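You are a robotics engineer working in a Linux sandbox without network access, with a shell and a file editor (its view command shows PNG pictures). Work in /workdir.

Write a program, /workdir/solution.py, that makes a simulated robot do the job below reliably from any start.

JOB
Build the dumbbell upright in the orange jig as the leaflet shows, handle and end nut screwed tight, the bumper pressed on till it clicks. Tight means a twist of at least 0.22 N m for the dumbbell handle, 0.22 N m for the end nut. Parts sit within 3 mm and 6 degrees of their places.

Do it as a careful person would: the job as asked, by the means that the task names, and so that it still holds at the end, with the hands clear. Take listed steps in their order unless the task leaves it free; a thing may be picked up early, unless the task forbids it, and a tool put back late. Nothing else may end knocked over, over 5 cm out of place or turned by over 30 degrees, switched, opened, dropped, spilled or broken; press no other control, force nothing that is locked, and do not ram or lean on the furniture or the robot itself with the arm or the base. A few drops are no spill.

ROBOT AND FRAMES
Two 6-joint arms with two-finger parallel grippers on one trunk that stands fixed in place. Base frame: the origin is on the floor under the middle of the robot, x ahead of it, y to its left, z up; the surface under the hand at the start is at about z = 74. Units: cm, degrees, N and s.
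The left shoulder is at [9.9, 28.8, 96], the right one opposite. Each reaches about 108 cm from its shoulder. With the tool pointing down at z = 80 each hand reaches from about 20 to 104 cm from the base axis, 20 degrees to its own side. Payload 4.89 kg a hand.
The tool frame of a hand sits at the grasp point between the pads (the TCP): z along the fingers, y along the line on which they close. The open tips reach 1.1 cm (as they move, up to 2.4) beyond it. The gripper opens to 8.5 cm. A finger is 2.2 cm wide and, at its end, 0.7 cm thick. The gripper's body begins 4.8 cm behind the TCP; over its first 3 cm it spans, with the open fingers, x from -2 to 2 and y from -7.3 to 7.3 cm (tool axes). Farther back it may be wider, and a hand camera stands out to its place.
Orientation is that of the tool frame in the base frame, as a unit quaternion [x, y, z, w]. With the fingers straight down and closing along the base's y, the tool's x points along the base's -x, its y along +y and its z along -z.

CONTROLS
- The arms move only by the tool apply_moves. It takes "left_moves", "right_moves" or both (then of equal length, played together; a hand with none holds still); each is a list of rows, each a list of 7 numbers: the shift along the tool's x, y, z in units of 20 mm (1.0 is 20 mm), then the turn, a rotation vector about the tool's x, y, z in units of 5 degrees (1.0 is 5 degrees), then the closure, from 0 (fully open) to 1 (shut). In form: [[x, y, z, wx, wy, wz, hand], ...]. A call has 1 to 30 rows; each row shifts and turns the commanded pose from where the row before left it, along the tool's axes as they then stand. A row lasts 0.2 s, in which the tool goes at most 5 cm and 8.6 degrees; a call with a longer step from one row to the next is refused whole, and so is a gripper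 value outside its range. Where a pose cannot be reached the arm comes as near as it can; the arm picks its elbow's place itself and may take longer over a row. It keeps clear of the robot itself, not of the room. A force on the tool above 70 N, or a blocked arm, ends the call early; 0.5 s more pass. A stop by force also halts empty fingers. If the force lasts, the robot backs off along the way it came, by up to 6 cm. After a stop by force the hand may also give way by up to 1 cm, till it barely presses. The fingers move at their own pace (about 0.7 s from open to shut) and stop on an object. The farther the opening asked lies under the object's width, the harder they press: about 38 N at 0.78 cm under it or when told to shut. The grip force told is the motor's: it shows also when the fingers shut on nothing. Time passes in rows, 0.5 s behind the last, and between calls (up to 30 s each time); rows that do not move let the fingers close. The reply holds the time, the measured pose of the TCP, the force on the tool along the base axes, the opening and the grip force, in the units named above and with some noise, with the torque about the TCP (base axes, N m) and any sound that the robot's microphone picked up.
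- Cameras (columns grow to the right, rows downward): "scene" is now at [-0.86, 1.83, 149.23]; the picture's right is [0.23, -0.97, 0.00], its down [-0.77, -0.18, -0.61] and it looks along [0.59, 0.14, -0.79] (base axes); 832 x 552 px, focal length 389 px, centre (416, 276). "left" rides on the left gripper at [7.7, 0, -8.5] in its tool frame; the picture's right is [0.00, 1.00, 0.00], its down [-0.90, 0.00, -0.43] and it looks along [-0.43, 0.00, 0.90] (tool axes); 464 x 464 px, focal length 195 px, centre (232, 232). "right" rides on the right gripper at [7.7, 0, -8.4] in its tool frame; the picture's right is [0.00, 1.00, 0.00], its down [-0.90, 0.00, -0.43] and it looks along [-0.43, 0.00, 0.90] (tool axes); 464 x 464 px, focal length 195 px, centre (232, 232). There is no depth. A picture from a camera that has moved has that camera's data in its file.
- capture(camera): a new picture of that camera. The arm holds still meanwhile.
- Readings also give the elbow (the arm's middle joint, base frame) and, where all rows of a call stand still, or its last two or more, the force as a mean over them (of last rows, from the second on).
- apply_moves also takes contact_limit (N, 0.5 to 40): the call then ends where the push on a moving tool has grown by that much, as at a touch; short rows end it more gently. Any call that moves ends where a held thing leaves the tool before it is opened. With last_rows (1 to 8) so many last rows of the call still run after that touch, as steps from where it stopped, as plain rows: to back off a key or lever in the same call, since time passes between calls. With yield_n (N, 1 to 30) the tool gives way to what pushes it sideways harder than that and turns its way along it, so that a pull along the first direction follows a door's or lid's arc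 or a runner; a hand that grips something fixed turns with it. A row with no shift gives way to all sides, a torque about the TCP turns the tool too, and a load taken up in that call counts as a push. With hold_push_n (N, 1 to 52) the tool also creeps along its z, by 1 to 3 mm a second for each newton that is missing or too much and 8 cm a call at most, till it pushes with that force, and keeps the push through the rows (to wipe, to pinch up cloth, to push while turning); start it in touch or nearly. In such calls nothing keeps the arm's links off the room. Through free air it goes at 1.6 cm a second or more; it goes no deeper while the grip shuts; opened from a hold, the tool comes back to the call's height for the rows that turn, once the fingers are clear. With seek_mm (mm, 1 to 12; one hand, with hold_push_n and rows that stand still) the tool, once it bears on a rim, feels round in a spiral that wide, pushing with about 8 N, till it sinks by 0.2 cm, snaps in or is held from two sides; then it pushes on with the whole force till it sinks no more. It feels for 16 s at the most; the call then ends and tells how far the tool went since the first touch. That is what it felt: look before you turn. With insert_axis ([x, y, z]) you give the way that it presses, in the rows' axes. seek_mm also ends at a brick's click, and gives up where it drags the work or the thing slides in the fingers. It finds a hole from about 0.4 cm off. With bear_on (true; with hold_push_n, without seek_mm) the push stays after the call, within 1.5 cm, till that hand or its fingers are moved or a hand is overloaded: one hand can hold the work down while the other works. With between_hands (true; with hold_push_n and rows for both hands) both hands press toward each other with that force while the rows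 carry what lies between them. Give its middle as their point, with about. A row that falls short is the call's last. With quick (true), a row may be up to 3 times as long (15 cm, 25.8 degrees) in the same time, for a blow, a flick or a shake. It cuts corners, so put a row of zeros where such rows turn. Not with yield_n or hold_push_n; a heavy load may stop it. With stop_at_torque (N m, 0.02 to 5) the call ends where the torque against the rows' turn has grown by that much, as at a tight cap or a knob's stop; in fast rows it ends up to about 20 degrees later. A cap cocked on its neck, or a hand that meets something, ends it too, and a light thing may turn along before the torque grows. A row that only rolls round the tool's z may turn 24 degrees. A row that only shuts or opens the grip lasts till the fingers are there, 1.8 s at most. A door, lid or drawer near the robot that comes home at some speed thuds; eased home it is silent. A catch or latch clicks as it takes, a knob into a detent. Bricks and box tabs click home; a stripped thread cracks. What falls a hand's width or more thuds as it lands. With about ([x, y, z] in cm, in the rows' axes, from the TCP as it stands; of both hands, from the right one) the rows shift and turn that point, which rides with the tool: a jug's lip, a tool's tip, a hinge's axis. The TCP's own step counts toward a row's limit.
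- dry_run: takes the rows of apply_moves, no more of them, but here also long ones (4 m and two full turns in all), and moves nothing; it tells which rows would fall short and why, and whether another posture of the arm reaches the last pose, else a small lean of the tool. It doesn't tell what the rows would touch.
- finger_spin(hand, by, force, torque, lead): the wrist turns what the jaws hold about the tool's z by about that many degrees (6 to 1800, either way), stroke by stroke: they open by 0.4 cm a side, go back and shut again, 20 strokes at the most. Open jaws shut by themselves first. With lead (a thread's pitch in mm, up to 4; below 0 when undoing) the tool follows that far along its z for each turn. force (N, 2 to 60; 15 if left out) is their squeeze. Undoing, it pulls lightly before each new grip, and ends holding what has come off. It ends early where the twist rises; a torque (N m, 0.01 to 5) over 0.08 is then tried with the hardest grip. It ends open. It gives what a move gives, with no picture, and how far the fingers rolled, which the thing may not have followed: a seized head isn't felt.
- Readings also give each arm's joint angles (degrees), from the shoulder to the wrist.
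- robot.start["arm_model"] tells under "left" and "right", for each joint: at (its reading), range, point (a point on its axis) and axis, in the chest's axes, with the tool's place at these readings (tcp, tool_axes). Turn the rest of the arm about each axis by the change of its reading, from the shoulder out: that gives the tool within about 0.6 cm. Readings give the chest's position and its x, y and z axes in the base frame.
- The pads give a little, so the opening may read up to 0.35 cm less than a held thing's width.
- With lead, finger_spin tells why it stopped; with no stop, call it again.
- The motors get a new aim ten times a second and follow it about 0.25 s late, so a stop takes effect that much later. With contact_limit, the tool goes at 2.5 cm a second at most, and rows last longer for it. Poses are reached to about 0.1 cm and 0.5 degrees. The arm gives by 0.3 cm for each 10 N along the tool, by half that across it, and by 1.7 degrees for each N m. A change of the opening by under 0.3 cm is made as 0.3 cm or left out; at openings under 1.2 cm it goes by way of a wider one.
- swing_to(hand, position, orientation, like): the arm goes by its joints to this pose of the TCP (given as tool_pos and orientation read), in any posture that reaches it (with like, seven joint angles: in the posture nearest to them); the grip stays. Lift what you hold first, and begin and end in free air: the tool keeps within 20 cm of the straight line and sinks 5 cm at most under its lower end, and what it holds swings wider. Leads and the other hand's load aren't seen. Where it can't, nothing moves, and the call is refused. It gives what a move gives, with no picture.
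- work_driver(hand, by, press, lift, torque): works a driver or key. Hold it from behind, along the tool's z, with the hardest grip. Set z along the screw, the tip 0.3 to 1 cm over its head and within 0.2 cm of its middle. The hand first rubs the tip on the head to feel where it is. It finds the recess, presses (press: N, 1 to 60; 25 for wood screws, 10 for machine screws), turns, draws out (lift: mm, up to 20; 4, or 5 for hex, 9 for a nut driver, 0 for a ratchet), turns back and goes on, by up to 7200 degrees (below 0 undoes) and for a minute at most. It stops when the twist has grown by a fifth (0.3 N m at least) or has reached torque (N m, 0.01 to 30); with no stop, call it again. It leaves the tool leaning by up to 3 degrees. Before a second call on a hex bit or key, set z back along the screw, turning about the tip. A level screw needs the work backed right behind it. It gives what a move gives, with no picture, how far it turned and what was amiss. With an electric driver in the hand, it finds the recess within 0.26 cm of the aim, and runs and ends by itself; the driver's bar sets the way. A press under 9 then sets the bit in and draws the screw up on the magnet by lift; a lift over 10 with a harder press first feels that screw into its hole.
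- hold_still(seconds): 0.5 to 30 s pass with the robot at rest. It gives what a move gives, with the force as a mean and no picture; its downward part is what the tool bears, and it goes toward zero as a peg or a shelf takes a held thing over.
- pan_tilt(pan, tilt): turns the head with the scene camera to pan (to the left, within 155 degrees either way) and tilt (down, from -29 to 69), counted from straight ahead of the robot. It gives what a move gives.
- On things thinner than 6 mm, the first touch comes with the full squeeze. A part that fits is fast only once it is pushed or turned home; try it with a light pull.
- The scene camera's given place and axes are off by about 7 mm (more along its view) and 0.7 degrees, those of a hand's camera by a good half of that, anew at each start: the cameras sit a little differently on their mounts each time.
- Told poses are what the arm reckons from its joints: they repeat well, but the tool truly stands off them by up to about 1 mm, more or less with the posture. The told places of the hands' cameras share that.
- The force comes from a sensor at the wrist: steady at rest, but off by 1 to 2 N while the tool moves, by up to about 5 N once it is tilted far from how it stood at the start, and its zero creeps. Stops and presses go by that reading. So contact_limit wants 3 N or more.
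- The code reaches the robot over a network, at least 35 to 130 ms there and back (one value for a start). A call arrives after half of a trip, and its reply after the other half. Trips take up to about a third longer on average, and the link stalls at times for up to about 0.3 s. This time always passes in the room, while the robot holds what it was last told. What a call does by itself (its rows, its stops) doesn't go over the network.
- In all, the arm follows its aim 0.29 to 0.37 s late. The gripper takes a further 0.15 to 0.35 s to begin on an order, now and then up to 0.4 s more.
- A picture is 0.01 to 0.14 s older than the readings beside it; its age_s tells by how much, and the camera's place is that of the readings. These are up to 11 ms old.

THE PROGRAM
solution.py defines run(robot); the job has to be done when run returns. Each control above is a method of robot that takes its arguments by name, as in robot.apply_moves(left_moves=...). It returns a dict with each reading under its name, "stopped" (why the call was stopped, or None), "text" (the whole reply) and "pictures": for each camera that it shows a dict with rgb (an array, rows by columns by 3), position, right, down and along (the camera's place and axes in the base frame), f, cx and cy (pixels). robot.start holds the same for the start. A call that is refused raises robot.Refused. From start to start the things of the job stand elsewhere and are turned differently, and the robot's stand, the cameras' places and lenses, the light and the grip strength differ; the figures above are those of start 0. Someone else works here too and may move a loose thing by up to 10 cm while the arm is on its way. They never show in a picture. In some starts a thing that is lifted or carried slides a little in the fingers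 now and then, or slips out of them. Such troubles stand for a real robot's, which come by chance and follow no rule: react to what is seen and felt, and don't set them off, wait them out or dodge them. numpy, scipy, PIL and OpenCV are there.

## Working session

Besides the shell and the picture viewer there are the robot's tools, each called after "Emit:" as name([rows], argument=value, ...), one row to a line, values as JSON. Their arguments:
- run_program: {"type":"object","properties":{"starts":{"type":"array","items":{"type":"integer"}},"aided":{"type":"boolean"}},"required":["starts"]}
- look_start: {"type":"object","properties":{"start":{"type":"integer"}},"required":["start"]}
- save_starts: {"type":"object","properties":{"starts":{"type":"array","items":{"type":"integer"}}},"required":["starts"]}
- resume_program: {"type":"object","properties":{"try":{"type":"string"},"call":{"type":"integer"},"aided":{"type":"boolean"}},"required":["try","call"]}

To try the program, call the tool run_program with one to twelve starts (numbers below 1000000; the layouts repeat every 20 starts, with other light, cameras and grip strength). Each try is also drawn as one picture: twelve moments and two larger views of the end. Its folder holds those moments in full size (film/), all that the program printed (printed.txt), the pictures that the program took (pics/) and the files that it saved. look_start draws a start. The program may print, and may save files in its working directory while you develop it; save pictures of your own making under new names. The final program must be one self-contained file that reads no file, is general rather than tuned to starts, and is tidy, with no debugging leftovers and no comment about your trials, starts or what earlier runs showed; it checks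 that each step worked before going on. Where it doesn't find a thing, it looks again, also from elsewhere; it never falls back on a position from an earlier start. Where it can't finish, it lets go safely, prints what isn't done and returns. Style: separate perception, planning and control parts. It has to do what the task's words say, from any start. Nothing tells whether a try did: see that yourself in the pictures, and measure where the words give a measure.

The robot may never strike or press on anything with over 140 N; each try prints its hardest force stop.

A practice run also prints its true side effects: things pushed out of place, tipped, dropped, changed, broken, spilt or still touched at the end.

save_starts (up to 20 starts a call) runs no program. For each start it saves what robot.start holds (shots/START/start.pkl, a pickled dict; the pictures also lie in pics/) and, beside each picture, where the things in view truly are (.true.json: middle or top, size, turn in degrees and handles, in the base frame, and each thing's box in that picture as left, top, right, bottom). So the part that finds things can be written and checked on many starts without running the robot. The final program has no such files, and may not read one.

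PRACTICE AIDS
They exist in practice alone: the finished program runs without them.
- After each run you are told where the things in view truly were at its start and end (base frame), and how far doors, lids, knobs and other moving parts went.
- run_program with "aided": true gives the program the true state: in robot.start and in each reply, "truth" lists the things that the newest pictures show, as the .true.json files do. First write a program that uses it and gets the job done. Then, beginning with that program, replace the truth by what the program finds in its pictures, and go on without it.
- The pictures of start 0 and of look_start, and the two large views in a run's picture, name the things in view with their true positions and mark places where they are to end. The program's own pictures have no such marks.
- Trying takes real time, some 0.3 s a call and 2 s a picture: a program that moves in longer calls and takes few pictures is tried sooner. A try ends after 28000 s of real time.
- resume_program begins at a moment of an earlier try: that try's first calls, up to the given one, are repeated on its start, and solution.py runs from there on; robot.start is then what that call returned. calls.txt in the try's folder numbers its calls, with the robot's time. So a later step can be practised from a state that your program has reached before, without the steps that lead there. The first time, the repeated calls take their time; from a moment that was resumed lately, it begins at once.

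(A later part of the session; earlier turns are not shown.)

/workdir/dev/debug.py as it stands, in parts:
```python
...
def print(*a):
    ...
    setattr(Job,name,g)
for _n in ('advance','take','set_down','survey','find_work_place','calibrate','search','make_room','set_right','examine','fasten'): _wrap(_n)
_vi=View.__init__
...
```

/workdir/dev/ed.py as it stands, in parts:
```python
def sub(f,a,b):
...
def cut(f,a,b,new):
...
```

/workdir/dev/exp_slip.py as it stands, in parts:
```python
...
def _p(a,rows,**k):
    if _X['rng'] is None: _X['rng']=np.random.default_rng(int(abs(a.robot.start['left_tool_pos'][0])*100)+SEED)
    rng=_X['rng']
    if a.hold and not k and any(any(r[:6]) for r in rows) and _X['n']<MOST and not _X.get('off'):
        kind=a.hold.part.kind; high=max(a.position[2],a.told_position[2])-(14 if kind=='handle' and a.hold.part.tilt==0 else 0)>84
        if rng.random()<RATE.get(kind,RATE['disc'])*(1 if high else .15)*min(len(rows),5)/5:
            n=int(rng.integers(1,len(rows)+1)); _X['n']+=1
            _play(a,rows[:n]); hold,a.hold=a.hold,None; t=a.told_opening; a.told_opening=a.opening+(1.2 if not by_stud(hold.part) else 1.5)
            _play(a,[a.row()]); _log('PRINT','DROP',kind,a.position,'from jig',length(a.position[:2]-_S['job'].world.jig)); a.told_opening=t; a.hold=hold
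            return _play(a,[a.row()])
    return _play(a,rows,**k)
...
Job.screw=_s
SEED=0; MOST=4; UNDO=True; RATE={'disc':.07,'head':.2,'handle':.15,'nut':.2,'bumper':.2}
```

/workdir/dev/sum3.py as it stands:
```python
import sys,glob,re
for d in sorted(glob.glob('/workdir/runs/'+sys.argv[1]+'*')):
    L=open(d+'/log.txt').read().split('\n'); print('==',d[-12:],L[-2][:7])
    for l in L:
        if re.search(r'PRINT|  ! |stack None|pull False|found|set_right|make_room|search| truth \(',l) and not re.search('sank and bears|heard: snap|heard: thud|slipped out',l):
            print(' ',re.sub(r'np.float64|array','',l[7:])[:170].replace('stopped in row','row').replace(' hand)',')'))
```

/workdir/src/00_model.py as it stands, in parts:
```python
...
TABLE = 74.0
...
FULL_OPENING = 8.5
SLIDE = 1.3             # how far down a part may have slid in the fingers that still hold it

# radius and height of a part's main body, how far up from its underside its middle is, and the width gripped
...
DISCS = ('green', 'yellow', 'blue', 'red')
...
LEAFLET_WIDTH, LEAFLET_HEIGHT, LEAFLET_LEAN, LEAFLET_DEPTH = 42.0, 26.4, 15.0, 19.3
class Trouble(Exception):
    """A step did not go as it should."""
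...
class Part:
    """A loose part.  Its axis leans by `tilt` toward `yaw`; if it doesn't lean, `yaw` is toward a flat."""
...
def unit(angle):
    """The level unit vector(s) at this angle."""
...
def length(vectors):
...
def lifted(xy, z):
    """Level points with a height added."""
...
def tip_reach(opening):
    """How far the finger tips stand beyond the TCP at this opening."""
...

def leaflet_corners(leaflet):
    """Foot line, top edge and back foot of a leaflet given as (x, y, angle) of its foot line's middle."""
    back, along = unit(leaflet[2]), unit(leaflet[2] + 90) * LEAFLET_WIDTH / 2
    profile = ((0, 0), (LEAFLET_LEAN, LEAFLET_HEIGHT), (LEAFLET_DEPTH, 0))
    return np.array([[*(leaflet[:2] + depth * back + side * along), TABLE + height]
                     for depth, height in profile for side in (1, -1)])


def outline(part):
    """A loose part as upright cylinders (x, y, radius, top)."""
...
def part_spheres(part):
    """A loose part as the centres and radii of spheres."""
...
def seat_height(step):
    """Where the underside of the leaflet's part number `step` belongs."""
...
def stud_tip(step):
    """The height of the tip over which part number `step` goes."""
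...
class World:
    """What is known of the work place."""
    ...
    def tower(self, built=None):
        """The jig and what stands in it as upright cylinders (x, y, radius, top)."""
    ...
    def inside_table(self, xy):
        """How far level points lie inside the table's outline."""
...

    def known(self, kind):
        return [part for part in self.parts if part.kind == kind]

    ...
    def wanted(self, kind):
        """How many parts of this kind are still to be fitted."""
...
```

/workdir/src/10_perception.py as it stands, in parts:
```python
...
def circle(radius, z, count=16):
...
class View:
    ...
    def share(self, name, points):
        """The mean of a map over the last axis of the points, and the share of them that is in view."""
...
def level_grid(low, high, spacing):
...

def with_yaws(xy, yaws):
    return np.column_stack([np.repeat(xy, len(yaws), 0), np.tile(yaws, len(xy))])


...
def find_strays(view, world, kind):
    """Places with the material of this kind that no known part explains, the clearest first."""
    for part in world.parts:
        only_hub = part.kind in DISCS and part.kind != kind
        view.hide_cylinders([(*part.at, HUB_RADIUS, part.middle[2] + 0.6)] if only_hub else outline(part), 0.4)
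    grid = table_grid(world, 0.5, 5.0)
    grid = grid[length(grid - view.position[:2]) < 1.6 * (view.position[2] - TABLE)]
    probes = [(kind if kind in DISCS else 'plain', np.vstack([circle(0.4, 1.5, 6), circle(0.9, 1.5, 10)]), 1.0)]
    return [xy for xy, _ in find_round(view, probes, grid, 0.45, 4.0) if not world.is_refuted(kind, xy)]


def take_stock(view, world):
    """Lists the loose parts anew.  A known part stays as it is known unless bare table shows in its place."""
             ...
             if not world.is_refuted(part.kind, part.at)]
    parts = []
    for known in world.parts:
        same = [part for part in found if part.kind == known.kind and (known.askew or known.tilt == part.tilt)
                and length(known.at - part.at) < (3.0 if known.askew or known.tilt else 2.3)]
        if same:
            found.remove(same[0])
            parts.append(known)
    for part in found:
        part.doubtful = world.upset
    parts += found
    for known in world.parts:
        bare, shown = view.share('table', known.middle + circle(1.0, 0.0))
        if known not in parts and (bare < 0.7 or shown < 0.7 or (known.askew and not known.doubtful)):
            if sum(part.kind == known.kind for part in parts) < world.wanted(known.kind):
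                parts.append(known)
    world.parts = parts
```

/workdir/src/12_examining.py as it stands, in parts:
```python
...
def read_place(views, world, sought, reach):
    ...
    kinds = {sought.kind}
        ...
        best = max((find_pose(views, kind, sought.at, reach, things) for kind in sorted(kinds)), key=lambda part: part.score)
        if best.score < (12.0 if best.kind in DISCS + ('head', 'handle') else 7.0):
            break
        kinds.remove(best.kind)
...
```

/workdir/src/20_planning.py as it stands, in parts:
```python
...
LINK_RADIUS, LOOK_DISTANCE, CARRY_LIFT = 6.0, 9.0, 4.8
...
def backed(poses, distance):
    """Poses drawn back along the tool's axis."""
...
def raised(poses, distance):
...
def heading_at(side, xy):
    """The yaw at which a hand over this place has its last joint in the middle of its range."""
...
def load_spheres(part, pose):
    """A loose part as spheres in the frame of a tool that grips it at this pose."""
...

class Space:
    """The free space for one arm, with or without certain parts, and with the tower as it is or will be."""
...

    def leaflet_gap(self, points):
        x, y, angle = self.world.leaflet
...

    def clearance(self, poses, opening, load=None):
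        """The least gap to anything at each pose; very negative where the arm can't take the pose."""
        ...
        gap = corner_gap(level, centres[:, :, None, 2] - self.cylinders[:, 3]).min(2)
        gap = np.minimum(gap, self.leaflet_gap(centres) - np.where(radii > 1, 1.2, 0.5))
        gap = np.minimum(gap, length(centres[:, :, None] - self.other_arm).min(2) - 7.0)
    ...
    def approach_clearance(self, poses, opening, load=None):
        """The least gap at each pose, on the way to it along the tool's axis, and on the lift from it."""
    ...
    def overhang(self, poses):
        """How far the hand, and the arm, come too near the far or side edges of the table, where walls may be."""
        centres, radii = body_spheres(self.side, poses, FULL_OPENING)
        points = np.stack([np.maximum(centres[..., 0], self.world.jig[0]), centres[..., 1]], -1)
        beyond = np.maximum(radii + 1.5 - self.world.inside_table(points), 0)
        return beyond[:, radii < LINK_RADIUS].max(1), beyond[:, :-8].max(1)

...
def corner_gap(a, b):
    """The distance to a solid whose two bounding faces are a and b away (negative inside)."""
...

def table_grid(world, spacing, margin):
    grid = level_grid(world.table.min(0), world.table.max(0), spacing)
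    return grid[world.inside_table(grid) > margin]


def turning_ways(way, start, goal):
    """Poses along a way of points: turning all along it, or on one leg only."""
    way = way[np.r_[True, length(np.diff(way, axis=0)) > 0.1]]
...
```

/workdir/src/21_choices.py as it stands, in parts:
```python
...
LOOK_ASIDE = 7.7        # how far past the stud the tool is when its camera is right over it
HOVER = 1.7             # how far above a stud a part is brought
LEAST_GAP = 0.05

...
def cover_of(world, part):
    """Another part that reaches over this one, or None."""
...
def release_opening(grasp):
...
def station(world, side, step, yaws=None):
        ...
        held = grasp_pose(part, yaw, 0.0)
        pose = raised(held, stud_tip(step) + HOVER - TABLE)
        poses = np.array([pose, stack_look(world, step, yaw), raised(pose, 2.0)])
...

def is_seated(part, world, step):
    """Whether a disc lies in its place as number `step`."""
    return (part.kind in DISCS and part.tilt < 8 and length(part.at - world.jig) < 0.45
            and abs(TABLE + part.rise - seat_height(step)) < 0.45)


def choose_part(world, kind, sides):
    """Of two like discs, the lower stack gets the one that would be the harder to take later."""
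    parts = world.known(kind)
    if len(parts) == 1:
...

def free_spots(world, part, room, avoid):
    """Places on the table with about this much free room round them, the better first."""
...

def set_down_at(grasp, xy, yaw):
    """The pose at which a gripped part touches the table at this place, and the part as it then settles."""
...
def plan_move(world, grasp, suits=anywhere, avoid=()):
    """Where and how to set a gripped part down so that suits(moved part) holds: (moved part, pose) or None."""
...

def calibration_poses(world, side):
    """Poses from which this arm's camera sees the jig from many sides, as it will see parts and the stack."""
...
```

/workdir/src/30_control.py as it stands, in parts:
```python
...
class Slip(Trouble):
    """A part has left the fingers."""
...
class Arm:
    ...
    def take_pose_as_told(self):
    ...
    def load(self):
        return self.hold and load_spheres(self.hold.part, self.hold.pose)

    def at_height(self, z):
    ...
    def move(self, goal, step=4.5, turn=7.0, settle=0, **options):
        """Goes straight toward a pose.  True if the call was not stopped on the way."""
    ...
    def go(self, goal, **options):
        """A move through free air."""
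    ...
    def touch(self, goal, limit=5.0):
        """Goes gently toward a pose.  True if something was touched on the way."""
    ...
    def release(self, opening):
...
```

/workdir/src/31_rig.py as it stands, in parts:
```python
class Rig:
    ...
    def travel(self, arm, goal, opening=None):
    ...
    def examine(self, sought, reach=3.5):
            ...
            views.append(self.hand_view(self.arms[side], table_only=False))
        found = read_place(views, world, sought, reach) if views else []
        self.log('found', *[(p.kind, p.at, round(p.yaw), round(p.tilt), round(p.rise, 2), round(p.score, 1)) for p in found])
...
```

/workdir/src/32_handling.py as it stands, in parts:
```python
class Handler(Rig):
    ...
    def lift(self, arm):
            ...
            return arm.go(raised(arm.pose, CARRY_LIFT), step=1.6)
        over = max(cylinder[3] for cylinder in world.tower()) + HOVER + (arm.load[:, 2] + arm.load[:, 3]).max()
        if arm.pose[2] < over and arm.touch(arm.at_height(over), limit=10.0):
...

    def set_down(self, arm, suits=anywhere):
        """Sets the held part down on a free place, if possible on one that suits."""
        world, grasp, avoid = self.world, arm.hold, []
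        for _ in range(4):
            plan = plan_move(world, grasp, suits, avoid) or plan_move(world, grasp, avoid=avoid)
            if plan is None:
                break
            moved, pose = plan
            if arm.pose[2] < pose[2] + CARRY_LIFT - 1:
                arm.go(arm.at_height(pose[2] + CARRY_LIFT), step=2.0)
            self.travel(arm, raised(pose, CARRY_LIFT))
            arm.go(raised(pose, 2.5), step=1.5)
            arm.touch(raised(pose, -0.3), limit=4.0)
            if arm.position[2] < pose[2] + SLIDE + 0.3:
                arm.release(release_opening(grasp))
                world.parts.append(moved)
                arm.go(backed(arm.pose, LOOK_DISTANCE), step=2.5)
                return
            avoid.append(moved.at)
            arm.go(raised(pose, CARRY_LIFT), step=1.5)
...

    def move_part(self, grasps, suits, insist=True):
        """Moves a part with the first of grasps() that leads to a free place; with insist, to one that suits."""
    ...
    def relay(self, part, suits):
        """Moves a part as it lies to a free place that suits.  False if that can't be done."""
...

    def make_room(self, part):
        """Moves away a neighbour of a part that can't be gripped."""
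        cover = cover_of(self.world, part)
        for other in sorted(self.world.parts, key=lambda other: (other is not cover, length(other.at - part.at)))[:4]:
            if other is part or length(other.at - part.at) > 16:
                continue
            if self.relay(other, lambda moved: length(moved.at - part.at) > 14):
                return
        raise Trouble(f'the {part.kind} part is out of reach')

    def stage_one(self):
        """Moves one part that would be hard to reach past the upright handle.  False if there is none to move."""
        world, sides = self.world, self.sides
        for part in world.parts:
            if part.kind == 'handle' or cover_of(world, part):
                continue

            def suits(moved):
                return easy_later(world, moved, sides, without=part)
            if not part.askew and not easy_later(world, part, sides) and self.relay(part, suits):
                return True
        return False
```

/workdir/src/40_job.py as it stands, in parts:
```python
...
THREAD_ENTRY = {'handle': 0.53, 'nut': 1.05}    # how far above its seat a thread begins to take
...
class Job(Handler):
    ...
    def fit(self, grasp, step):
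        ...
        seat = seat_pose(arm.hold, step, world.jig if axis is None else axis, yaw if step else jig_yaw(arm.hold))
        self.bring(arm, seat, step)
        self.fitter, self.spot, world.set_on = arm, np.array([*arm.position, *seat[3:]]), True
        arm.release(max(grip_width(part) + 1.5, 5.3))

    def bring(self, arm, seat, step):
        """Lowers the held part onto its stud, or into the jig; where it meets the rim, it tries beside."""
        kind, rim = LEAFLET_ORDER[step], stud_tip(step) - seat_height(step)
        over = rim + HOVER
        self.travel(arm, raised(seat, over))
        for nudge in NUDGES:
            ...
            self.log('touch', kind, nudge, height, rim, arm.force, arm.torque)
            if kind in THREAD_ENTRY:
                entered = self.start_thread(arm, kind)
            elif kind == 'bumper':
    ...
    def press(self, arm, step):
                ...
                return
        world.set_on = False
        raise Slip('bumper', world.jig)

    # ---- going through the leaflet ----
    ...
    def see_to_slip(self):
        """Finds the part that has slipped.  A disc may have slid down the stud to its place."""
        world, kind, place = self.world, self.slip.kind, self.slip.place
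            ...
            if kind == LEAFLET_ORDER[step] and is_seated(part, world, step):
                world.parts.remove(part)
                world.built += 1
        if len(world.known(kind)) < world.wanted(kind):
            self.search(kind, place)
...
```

View /workdir/runs/028_start23/film.png

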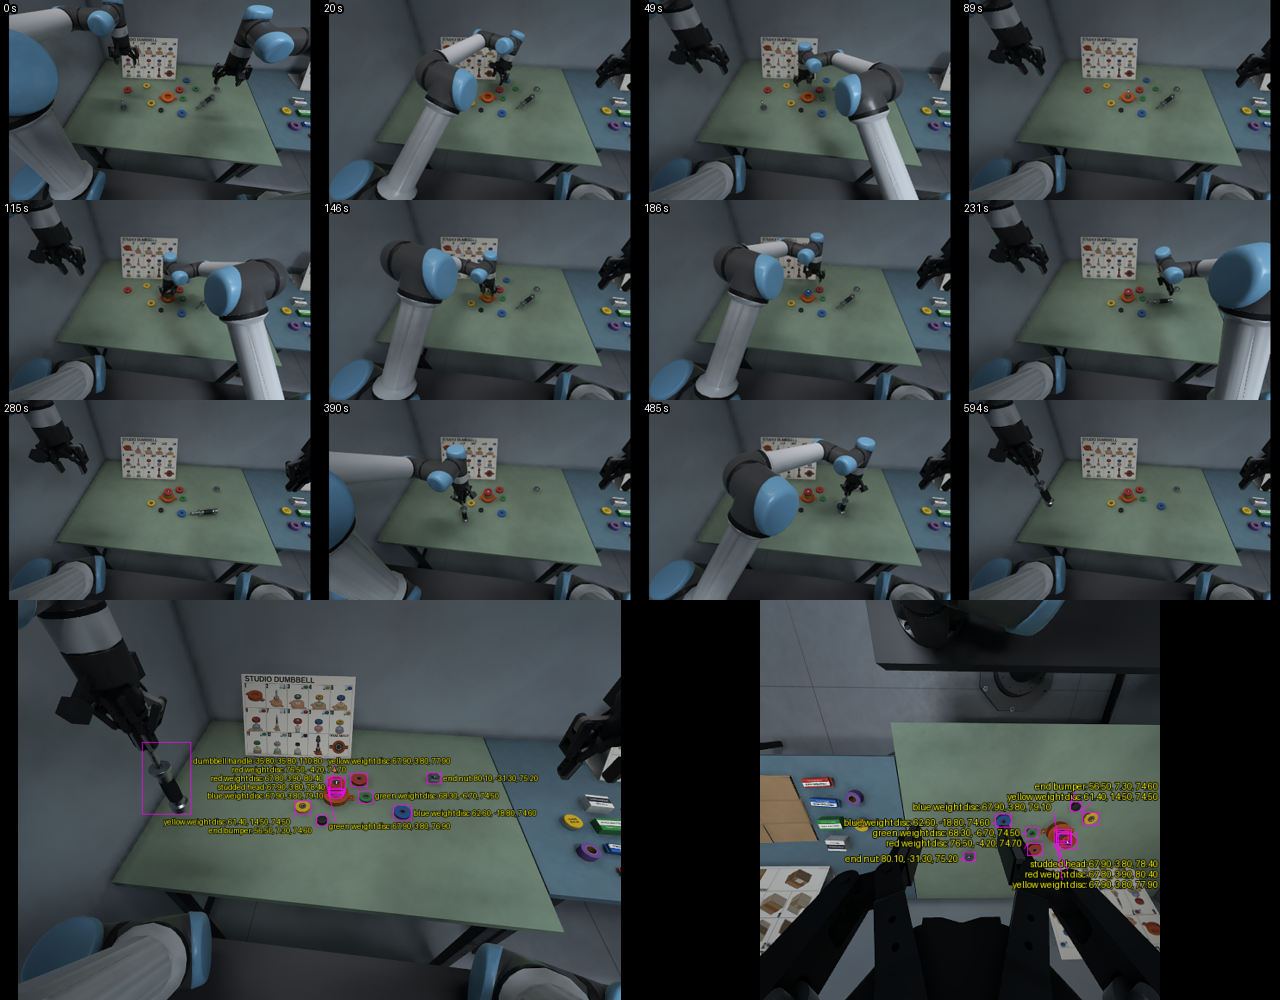

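```bash
cd /workdir && cat > /tmp/e.py <<'E'
from ed import *
# --- model
sub('00_model.py',"SLIDE = 1.3             # how far down a part may have slid in the fingers that still hold it\n",
"SLIDE, LONG_SLIDE = 1.3, 5.0    # how far a flat part, and a long one, may slide in fingers that still hold it\n")
sub('00_model.py','''def leaflet_corners(''','''def slide_room(kind):
    return LONG_SLIDE if kind in ('head', 'handle') else SLIDE


def leaflet_corners(''')
sub('00_model.py','''    def known(self, kind):''','''    def inside_walls(self, xy):
        """How far level points lie inside the table's far and side edges, where walls may be."""
        return self.inside_table(np.stack([np.maximum(xy[..., 0], self.table[:, 0].mean()), xy[..., 1]], -1))

    def known(self, kind):''')
# --- perception
sub('10_perception.py','''def with_yaws(xy, yaws):''','''def table_grid(world, spacing, margin):
    """Points on the table, this far from its edges and clear of the foot of any wall."""
    grid = level_grid(world.table.min(0), world.table.max(0), spacing)
    return grid[(world.inside_table(grid) > margin) & (world.inside_walls(grid) > 6.0)]


def with_yaws(xy, yaws):''')
cut('20_planning.py','def table_grid(','def turning_ways','')
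sub('10_perception.py','grid = table_grid(world, 0.5, 5.0)\n','grid = table_grid(world, 0.5, 2.5)\n')
cut('10_perception.py','    parts = []\n    for known in world.parts:\n        same',None,'''    parts = []
    for known in world.parts:
        same = [part for part in found if part.kind == known.kind and (known.askew or known.tilt == part.tilt)
                and length(known.at - part.at) < (2.3 if known.stands else 3.0)]
        bare, shown = view.share('table', known.middle + circle(1.0, 0.0))
        if same:
            found.remove(same[0])
        if same or bare < 0.7 or shown < 0.7 or (known.askew and not known.doubtful):
            parts.append(known)
    world.parts = parts
    for part in found:
        if len(world.known(part.kind)) < world.wanted(part.kind):
            part.doubtful = world.upset
            parts.append(part)


''')
sub('12_examining.py',"""        if best.score < (12.0 if best.kind in DISCS + ('head', 'handle') else 7.0):
""","""        least = 7.0 if best.kind in ('nut', 'bumper') and best.rise < 2.0 else 12.0
        if best.score < least or world.inside_walls(best.at) < 4.0:
""")
# --- planning
sub('20_planning.py','''        points = np.stack([np.maximum(centres[..., 0], self.world.jig[0]), centres[..., 1]], -1)
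        beyond = np.maximum(radii + 1.5 - self.world.inside_table(points), 0)
''','''        beyond = np.maximum(radii + 1.5 - self.world.inside_walls(centres), 0)
''')
sub('20_planning.py','"""How far the hand, and the arm, come too near the far or side edges of the table, where walls may be."""','"""By how much the hand, and the hand with the wrist, come too near to where walls may be."""')
sub('20_planning.py','''class Space:''','''def sliding_load(part, pose):
    """The same, with the room that a long part takes if it slides in the fingers."""
    load = load_spheres(part, pose)
    return np.vstack([load + [0, 0, slide, 0] for slide in np.linspace(0, slide_room(part.kind) - SLIDE, 3)])


class Space:''')
sub('30_control.py','self.hold and load_spheres(self.hold.part','self.hold and sliding_load(self.hold.part')
sub('21_choices.py',"HOVER = 1.7             # how far above a stud a part is brought\n","HOVER = 0.4             # how far above a stud a part is brought, were it to slide as far as it can\nDRAG = 6.0              # how far a part that can't be gripped is drawn\n")
sub('21_choices.py',"raised(held, stud_tip(step) + HOVER - TABLE)","raised(held, stud_tip(step) + slide_room(part.kind) + HOVER - TABLE)")
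cut('21_choices.py','def is_seated','def choose_part','''def is_seated(part, world, step):
    """Whether a disc lies in its place as number `step`, or the bumper on the boss."""
    off, above = length(part.at - world.jig), TABLE + part.rise - seat_height(step)
    if part.kind == 'bumper':
        return part.tilt < 8 and off < 0.25 and -0.3 < above < 0.9
    return part.kind in DISCS and part.tilt < 8 and off < 0.45 and abs(above) < 0.45


''')
cut('21_choices.py','def free_spots','def set_down_at','''def room_at(world, part, xy, avoid=()):
    """How far level points are from the other things on the table, and from the leaflet."""
    things = np.array([c for other in world.parts if other is not part for c in outline(other)]
                      + world.tower() + [(*place, 3.0, TABLE) for place in avoid])
    return ((length(xy[..., None, :] - things[:, :2]) - things[:, 2]).min(-1),
            leaflet_gap(world.leaflet, lifted(xy, TABLE)))


def free_spots(world, part, room, avoid):
    """Places on the table with about this much free room round them, the better first."""
    grid = table_grid(world, 2.5, 9.0)
    free, leaflet = room_at(world, part, grid, avoid)
    to_jig = length(grid - world.jig)
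    cost = (0.15 * length(grid - part.at) + 0.2 * np.abs(to_jig - 20) + 3.0 * np.maximum(room - free, 0)
            + 0.8 * np.maximum(20 - leaflet, 0) + 0.8 * np.maximum(20 - world.inside_table(grid), 0))
    usable = (free > 0.6 * room) & (leaflet > 7) & (to_jig > 12)
    return grid[usable][np.argsort(cost[usable])]


''')
sub('21_choices.py','''def calibration_poses(''','''def plan_drag(world, part, sides):
    """An arm, the pose at which its shut fingers rest on a part, and a shift into the open; or None."""
    centres, radii = part_spheres(part)
    tops = centres[:, 2] + radii
    top = lifted(centres[tops > tops.max() - 0.15, :2].mean(0), tops.max())
    shifts = DRAG * unit(np.arange(0, 360, 15))
    ways = part.at + np.linspace(0.25, 1, 4)[:, None, None] * shifts
    room = np.min([*room_at(world, part, ways), world.inside_table(ways) - 10], 0)
    shift = np.r_[shifts[np.argmax(room.mean(0))], 0, 0, 0]
    options = []
    for side in sides if part.rise < 2.0 else ():
        space, heading = Space(world, side, part), heading_at(side, part.at)
        poses = backed([[*top, heading + turn, pitch] for turn in range(-150, 151, 15) for pitch in (0, -20, 20, 35)],
                       tip_reach(0))
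        gap = np.minimum(space.approach_clearance(poses, 0.0), space.clearance(poses + shift, 0.0))
        hand_out, arm_out = space.overhang(poses)
        cost = np.abs(poses[:, 4]) / 20 + np.abs(poses[:, 3] - heading) / 150 + arm_out - np.minimum(gap, 1.5)
        options += [(cost[i], side, poses[i]) for i in np.flatnonzero((gap > -0.5) & (hand_out == 0))]
    return (*min(options, key=lambda option: option[0])[1:], shift) if options else None


def calibration_poses(''')
cut('20_planning.py','    def leaflet_gap(self','    def clearance(self','')
sub('20_planning.py','self.leaflet_gap(','leaflet_gap(self.world.leaflet, ')
sub('20_planning.py','''def turning_ways(''','''def leaflet_gap(leaflet, points):
    offset, height = points[..., :2] - leaflet[:2], points[..., 2] - TABLE
    depth, slant = offset @ unit(leaflet[2]), np.hypot(LEAFLET_LEAN, LEAFLET_HEIGHT)
    across = np.maximum.reduce([(height * LEAFLET_LEAN - depth * LEAFLET_HEIGHT) / slant,
                                depth - LEAFLET_DEPTH, height - LEAFLET_HEIGHT])
    return corner_gap(across, np.abs(offset @ unit(leaflet[2] + 90)) - LEAFLET_WIDTH / 2)


def turning_ways(''')
# --- rig, handling
sub('31_rig.py','sought, reach) if views else []','sought, reach) if len(views) > 1 else []')
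sub('32_handling.py',"world.tower()) + HOVER + (arm","world.tower()) + SLIDE + HOVER + (arm")
cut('32_handling.py','    def set_down(self','    def move_part','''    def set_down(self, arm, suits=anywhere):
        """Sets the held part down on a free place, if possible on one that suits; else where it was taken."""
        world, grasp, avoid = self.world, arm.hold, []
        while True:
            moved, pose = (plan_move(world, grasp, suits, avoid) or plan_move(world, grasp, avoid=avoid)
                           or (grasp.part, grasp.pose))
            if arm.pose[2] < pose[2] + CARRY_LIFT - 1:
                arm.go(arm.at_height(pose[2] + CARRY_LIFT), step=2.0)
            self.travel(arm, raised(pose, CARRY_LIFT))
            arm.touch(raised(pose, -0.3), limit=4.0)
            if arm.position[2] < pose[2] + slide_room(moved.kind) + 0.3 or len(avoid) > 1:
                break
            avoid.append(moved.at)
            arm.go(raised(pose, CARRY_LIFT), step=1.5)
        arm.release(release_opening(grasp))
        world.parts.append(moved)
        arm.go(backed(arm.pose, LOOK_DISTANCE), step=2.5)

''')
cut('32_handling.py','    def make_room(self','    def stage_one','''    def make_room(self, part):
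        """Moves away a neighbour of a part that can't be gripped, or else draws that part into the open."""
        cover = cover_of(self.world, part)
        for other in sorted(self.world.parts, key=lambda other: (other is not cover, length(other.at - part.at)))[:4]:
            if other is part or length(other.at - part.at) > 16:
                continue
            if self.relay(other, lambda moved: length(moved.at - part.at) > 14):
                return
        self.drag(cover or part)

    def drag(self, part):
        """Draws a part along the table with the shut fingers pressed lightly on it."""
        plan = plan_drag(self.world, part, self.sides)
        part.doubtful = True
        if plan is None:
            raise Trouble(f'the {part.kind} part is out of reach')
        side, pose, shift = plan
        arm = self.arms[side]
        self.travel(arm, backed(pose, LOOK_DISTANCE), 0.0)
        arm.go(backed(pose, 2.5), step=2.5, settle=1)
        if arm.touch(backed(pose, -1.0), limit=4.0):
            self.world.upset, self.world.refuted = True, []
            arm.move(arm.pose + shift, step=0.3, hold_push_n=4.0)
            arm.take_pose_as_told()
            part.at = part.at + 0.7 * shift[:2]
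        arm.go(backed(arm.pose, LOOK_DISTANCE), step=2.0)

''')
# --- job
sub('40_job.py','''        self.bring(arm, seat, step)
        self.fitter, self.spot, world.set_on = arm, np.array([*arm.position, *seat[3:]]), True
''','''        self.fitter, self.spot = arm, seat
        self.bring(arm, seat, step)
        self.spot, world.set_on = np.array([*arm.position, *seat[3:]]), True
''')
sub('40_job.py',"over = rim + HOVER\n","over = rim + slide_room(kind) + HOVER\n")
sub('40_job.py','''            if kind in THREAD_ENTRY:
                entered = self.start_thread''','''            if height > stud_tip(step) - seat_height(step) + SLIDE + 0.3:
                raise Trouble(f'the {kind} part has slid far in the fingers')
            if kind in THREAD_ENTRY:
                entered = self.start_thread''')
sub('40_job.py','''        world.set_on = False
        raise Slip('bumper', world.jig)
''','''        world.set_on, world.upset = False, True
        world.parts.append(Part('bumper', world.jig, rise=seat_height(step) - TABLE, doubtful=True))
        raise Trouble('the bumper does not click on')
''')
sub('40_job.py','''A disc may have slid down the stud to its place."""''','''It may have come down on its place."""''')
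sub('40_job.py','''                world.parts.remove(part)
                world.built += 1
''','''                world.parts.remove(part)
                world.set_on = True
''')
E
dev/py /tmp/e.py && sed -i 's/a.opening+(1.2 if not by_stud(hold.part) else 1.5)/a.opening+(2.0 if kind=="handle" else 1.2)/; s/UNDO=True/UNDO=False/' dev/exp_slip.py && sed -i "s/'make_room',/'make_room','drag',/" dev/debug.py && sed -i 's/make_room|/make_room|drag|/' dev/sum3.py && dev/py dev/t_plan.py | cut -c1-150 | head -8; cat > /tmp/d.py <<'E'
from v import *
o=load('/workdir/runs/028_start20/s512.pkl'); w=World(); w.__dict__.update(o['world']); w.parts=[Part(**p) for p in o['world']['parts']]
print(w.parts,w.leaflet); import time; t=time.time(); print(plan_drag(w,w.parts[0],['left','right']),time.time()-t)
s,p,sh=plan_drag(w,w.parts[0],['left','right']); print(Space(w,s,w.parts[0]).approach_clearance(p,0.))
E
dev/py /tmp/d.py
```

```text
0 [67. 18.] 15.0 hea:0.0 gre:- yel:0.0 blu:0.0 red:0.0 red:0.0 blu:0.0 yel:0.0 gre:0.0 han:6.5 nut:0.2 bum:0.0 [9, 9] 12
1 [64. 14.] 19.0 hea:0.8 gre:0.4 yel:0.0 blu:0.0 red:0.0 red:0.0 blu:0.0 yel:0.1 gre:0.1!0.1 han:- nut:0.3 bum:0.0 [9, 9] 12
2 [58.  5.] 10.0 hea:0.0 gre:0.0 yel:0.0 blu:0.0 red:0.0 red:0.0 blu:0.0 yel:0.0 gre:0.0 han:8.1 nut:0.0 bum:0.0 [9, 9] 13
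3 [69.  4.] 21.0 hea:0.0 gre:0.9 yel:0.0 blu:0.6 red:0.0 red:0.0 blu:0.0 yel:0.0 gre:0.0 han:7.7 nut:0.3 bum:0.0 [9, 9] 11
4 [60. 13.] 20.0 hea:0.0 gre:0.0 yel:0.0 blu:0.0 red:0.0 red:0.0 blu:0.0 yel:0.0 gre:0.0 han:6.5 nut:0.6 bum:0.0 [9, 9] 12
5 [59. 14.] 17.0 hea:0.0 gre:0.0 yel:0.0 blu:0.0 red:0.0 red:0.3 blu:0.0 yel:0.0 gre:0.0 han:6.0 nut:0.9 bum:0.0 [9, 9] 13
6 [68.  8.] 14.0 hea:0.7 gre:0.0 yel:0.0 blu:0.0 red:0.0 red:0.0 blu:1.1 yel:0.0 gre:0.0 han:6.3 nut:0.1 bum:0.4 [9, 9] 11
7 [69. 13.] 17.0 hea:0.0 gre:0.0 yel:0.0 blu:0.2 red:0.0 red:0.0 blu:0.0 yel:0.2 gre:- han:7.0 nut:1.1 bum:0.6 [9, 9] 12
[Part(kind='bumper', at=array([78.01, 50.82]), yaw=np.float64(-33.48545340586325), tilt=90.0, rise=0.0, score=np.float64(13.270540380477906), doubtful=False)] [78.68 45.95 -4.85]
('left', array([78.01, 50.82, 79.72, 17.63,  0.  ]), array([-6.,  0.,  0.,  0.,  0.])) 0.08947038650512695
[1.13]
```

```bash
cd /workdir && wc -l src/*.py && cat dev/exp_slip.py && cat build.py && ls runs 2>/dev/null | tail -5; ls
```

```text
   266 src/00_model.py
   328 src/10_perception.py
   221 src/11_measuring.py
   164 src/12_examining.py
   213 src/20_planning.py
   288 src/21_choices.py
   186 src/30_control.py
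   139 src/31_rig.py
   132 src/32_handling.py
   315 src/40_job.py
  2252 total


# lets carried parts go at random moments of the real job, to exercise the recovery
_play=Arm.play; _X={'rng':None,'n':0}
def _p(a,rows,**k):
    if _X['rng'] is None: _X['rng']=np.random.default_rng(int(abs(a.robot.start['left_tool_pos'][0])*100)+SEED)
    rng=_X['rng']
    if a.hold and not k and any(any(r[:6]) for r in rows) and _X['n']<MOST and not _X.get('off'):
        kind=a.hold.part.kind; high=max(a.position[2],a.told_position[2])-(14 if kind=='handle' and a.hold.part.tilt==0 else 0)>84
        if rng.random()<RATE.get(kind,RATE['disc'])*(1 if high else .15)*min(len(rows),5)/5:
            n=int(rng.integers(1,len(rows)+1)); _X['n']+=1
            _play(a,rows[:n]); hold,a.hold=a.hold,None; t=a.told_opening; a.told_opening=a.opening+(2.0 if kind=="handle" else 1.2)
            _play(a,[a.row()]); _log('PRINT','DROP',kind,a.position,'from jig',length(a.position[:2]-_S['job'].world.jig)); a.told_opening=t; a.hold=hold
            return _play(a,[a.row()])
    return _play(a,rows,**k)
Arm.play=_p
_ex=Job.examine
def _e(j,sought,**k):
    _ex(j,sought,**k); T=_S['truth']; T=T['things'] if isinstance(T,dict) else T or []
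    _log('  truth',*[(t['name'][:9],t['centre'],t['tilt']) for t in T if length(np.array(t['centre'][:2])-sought.at)<5 and (t['tilt'] or length(np.array(t['centre'][:2])-j.world.jig)>.5)])
Job.examine=_e
_sc=Job.screw
def _s(j,arm,step):
    _sc(j,arm,step)
    if UNDO and LEAFLET_ORDER[step]=='nut':
        f=arm.torque[2]; arm.grip(4.0); T=[]
        for _ in range(10): arm.roll(-1.5,2.); T.append(arm.torque[2]-f)
        _log('PRINT','UNDO',np.array(T)); j.world.nut_yaw=arm.pose[3]+30; arm.release(5.5); _sc(j,arm,step)
Job.screw=_s
SEED=0; MOST=4; UNDO=False; RATE={'disc':.07,'head':.2,'handle':.15,'nut':.2,'bumper':.2}
import sys,glob,base64,re
extra=''; files=sorted(glob.glob('src/*.py'))
for a in sys.argv[1:]:
    if a.endswith('.pkl'): extra+=f"\nRESUME={base64.b64encode(open(a,'rb').read())!r}\nRESUME_CALL={int(re.findall(r's([0-9]+).pkl',a)[0])}\n"
    else: files.append(a)
text=''.join(open(p).read() for p in files)
if len(sys.argv)==1: text=re.sub(r'\n *def log\(self.*\n.*pass\n','',re.sub(r' *self\.log\(.*\n','',text))
open('solution.py','w').write(text.rstrip()+'\n'+extra)
028_start23
028_start26
028_start27
028_start28
028_start29
build.py
dev
pics
runs
shots
solution.py
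src
src_v1
start0
```

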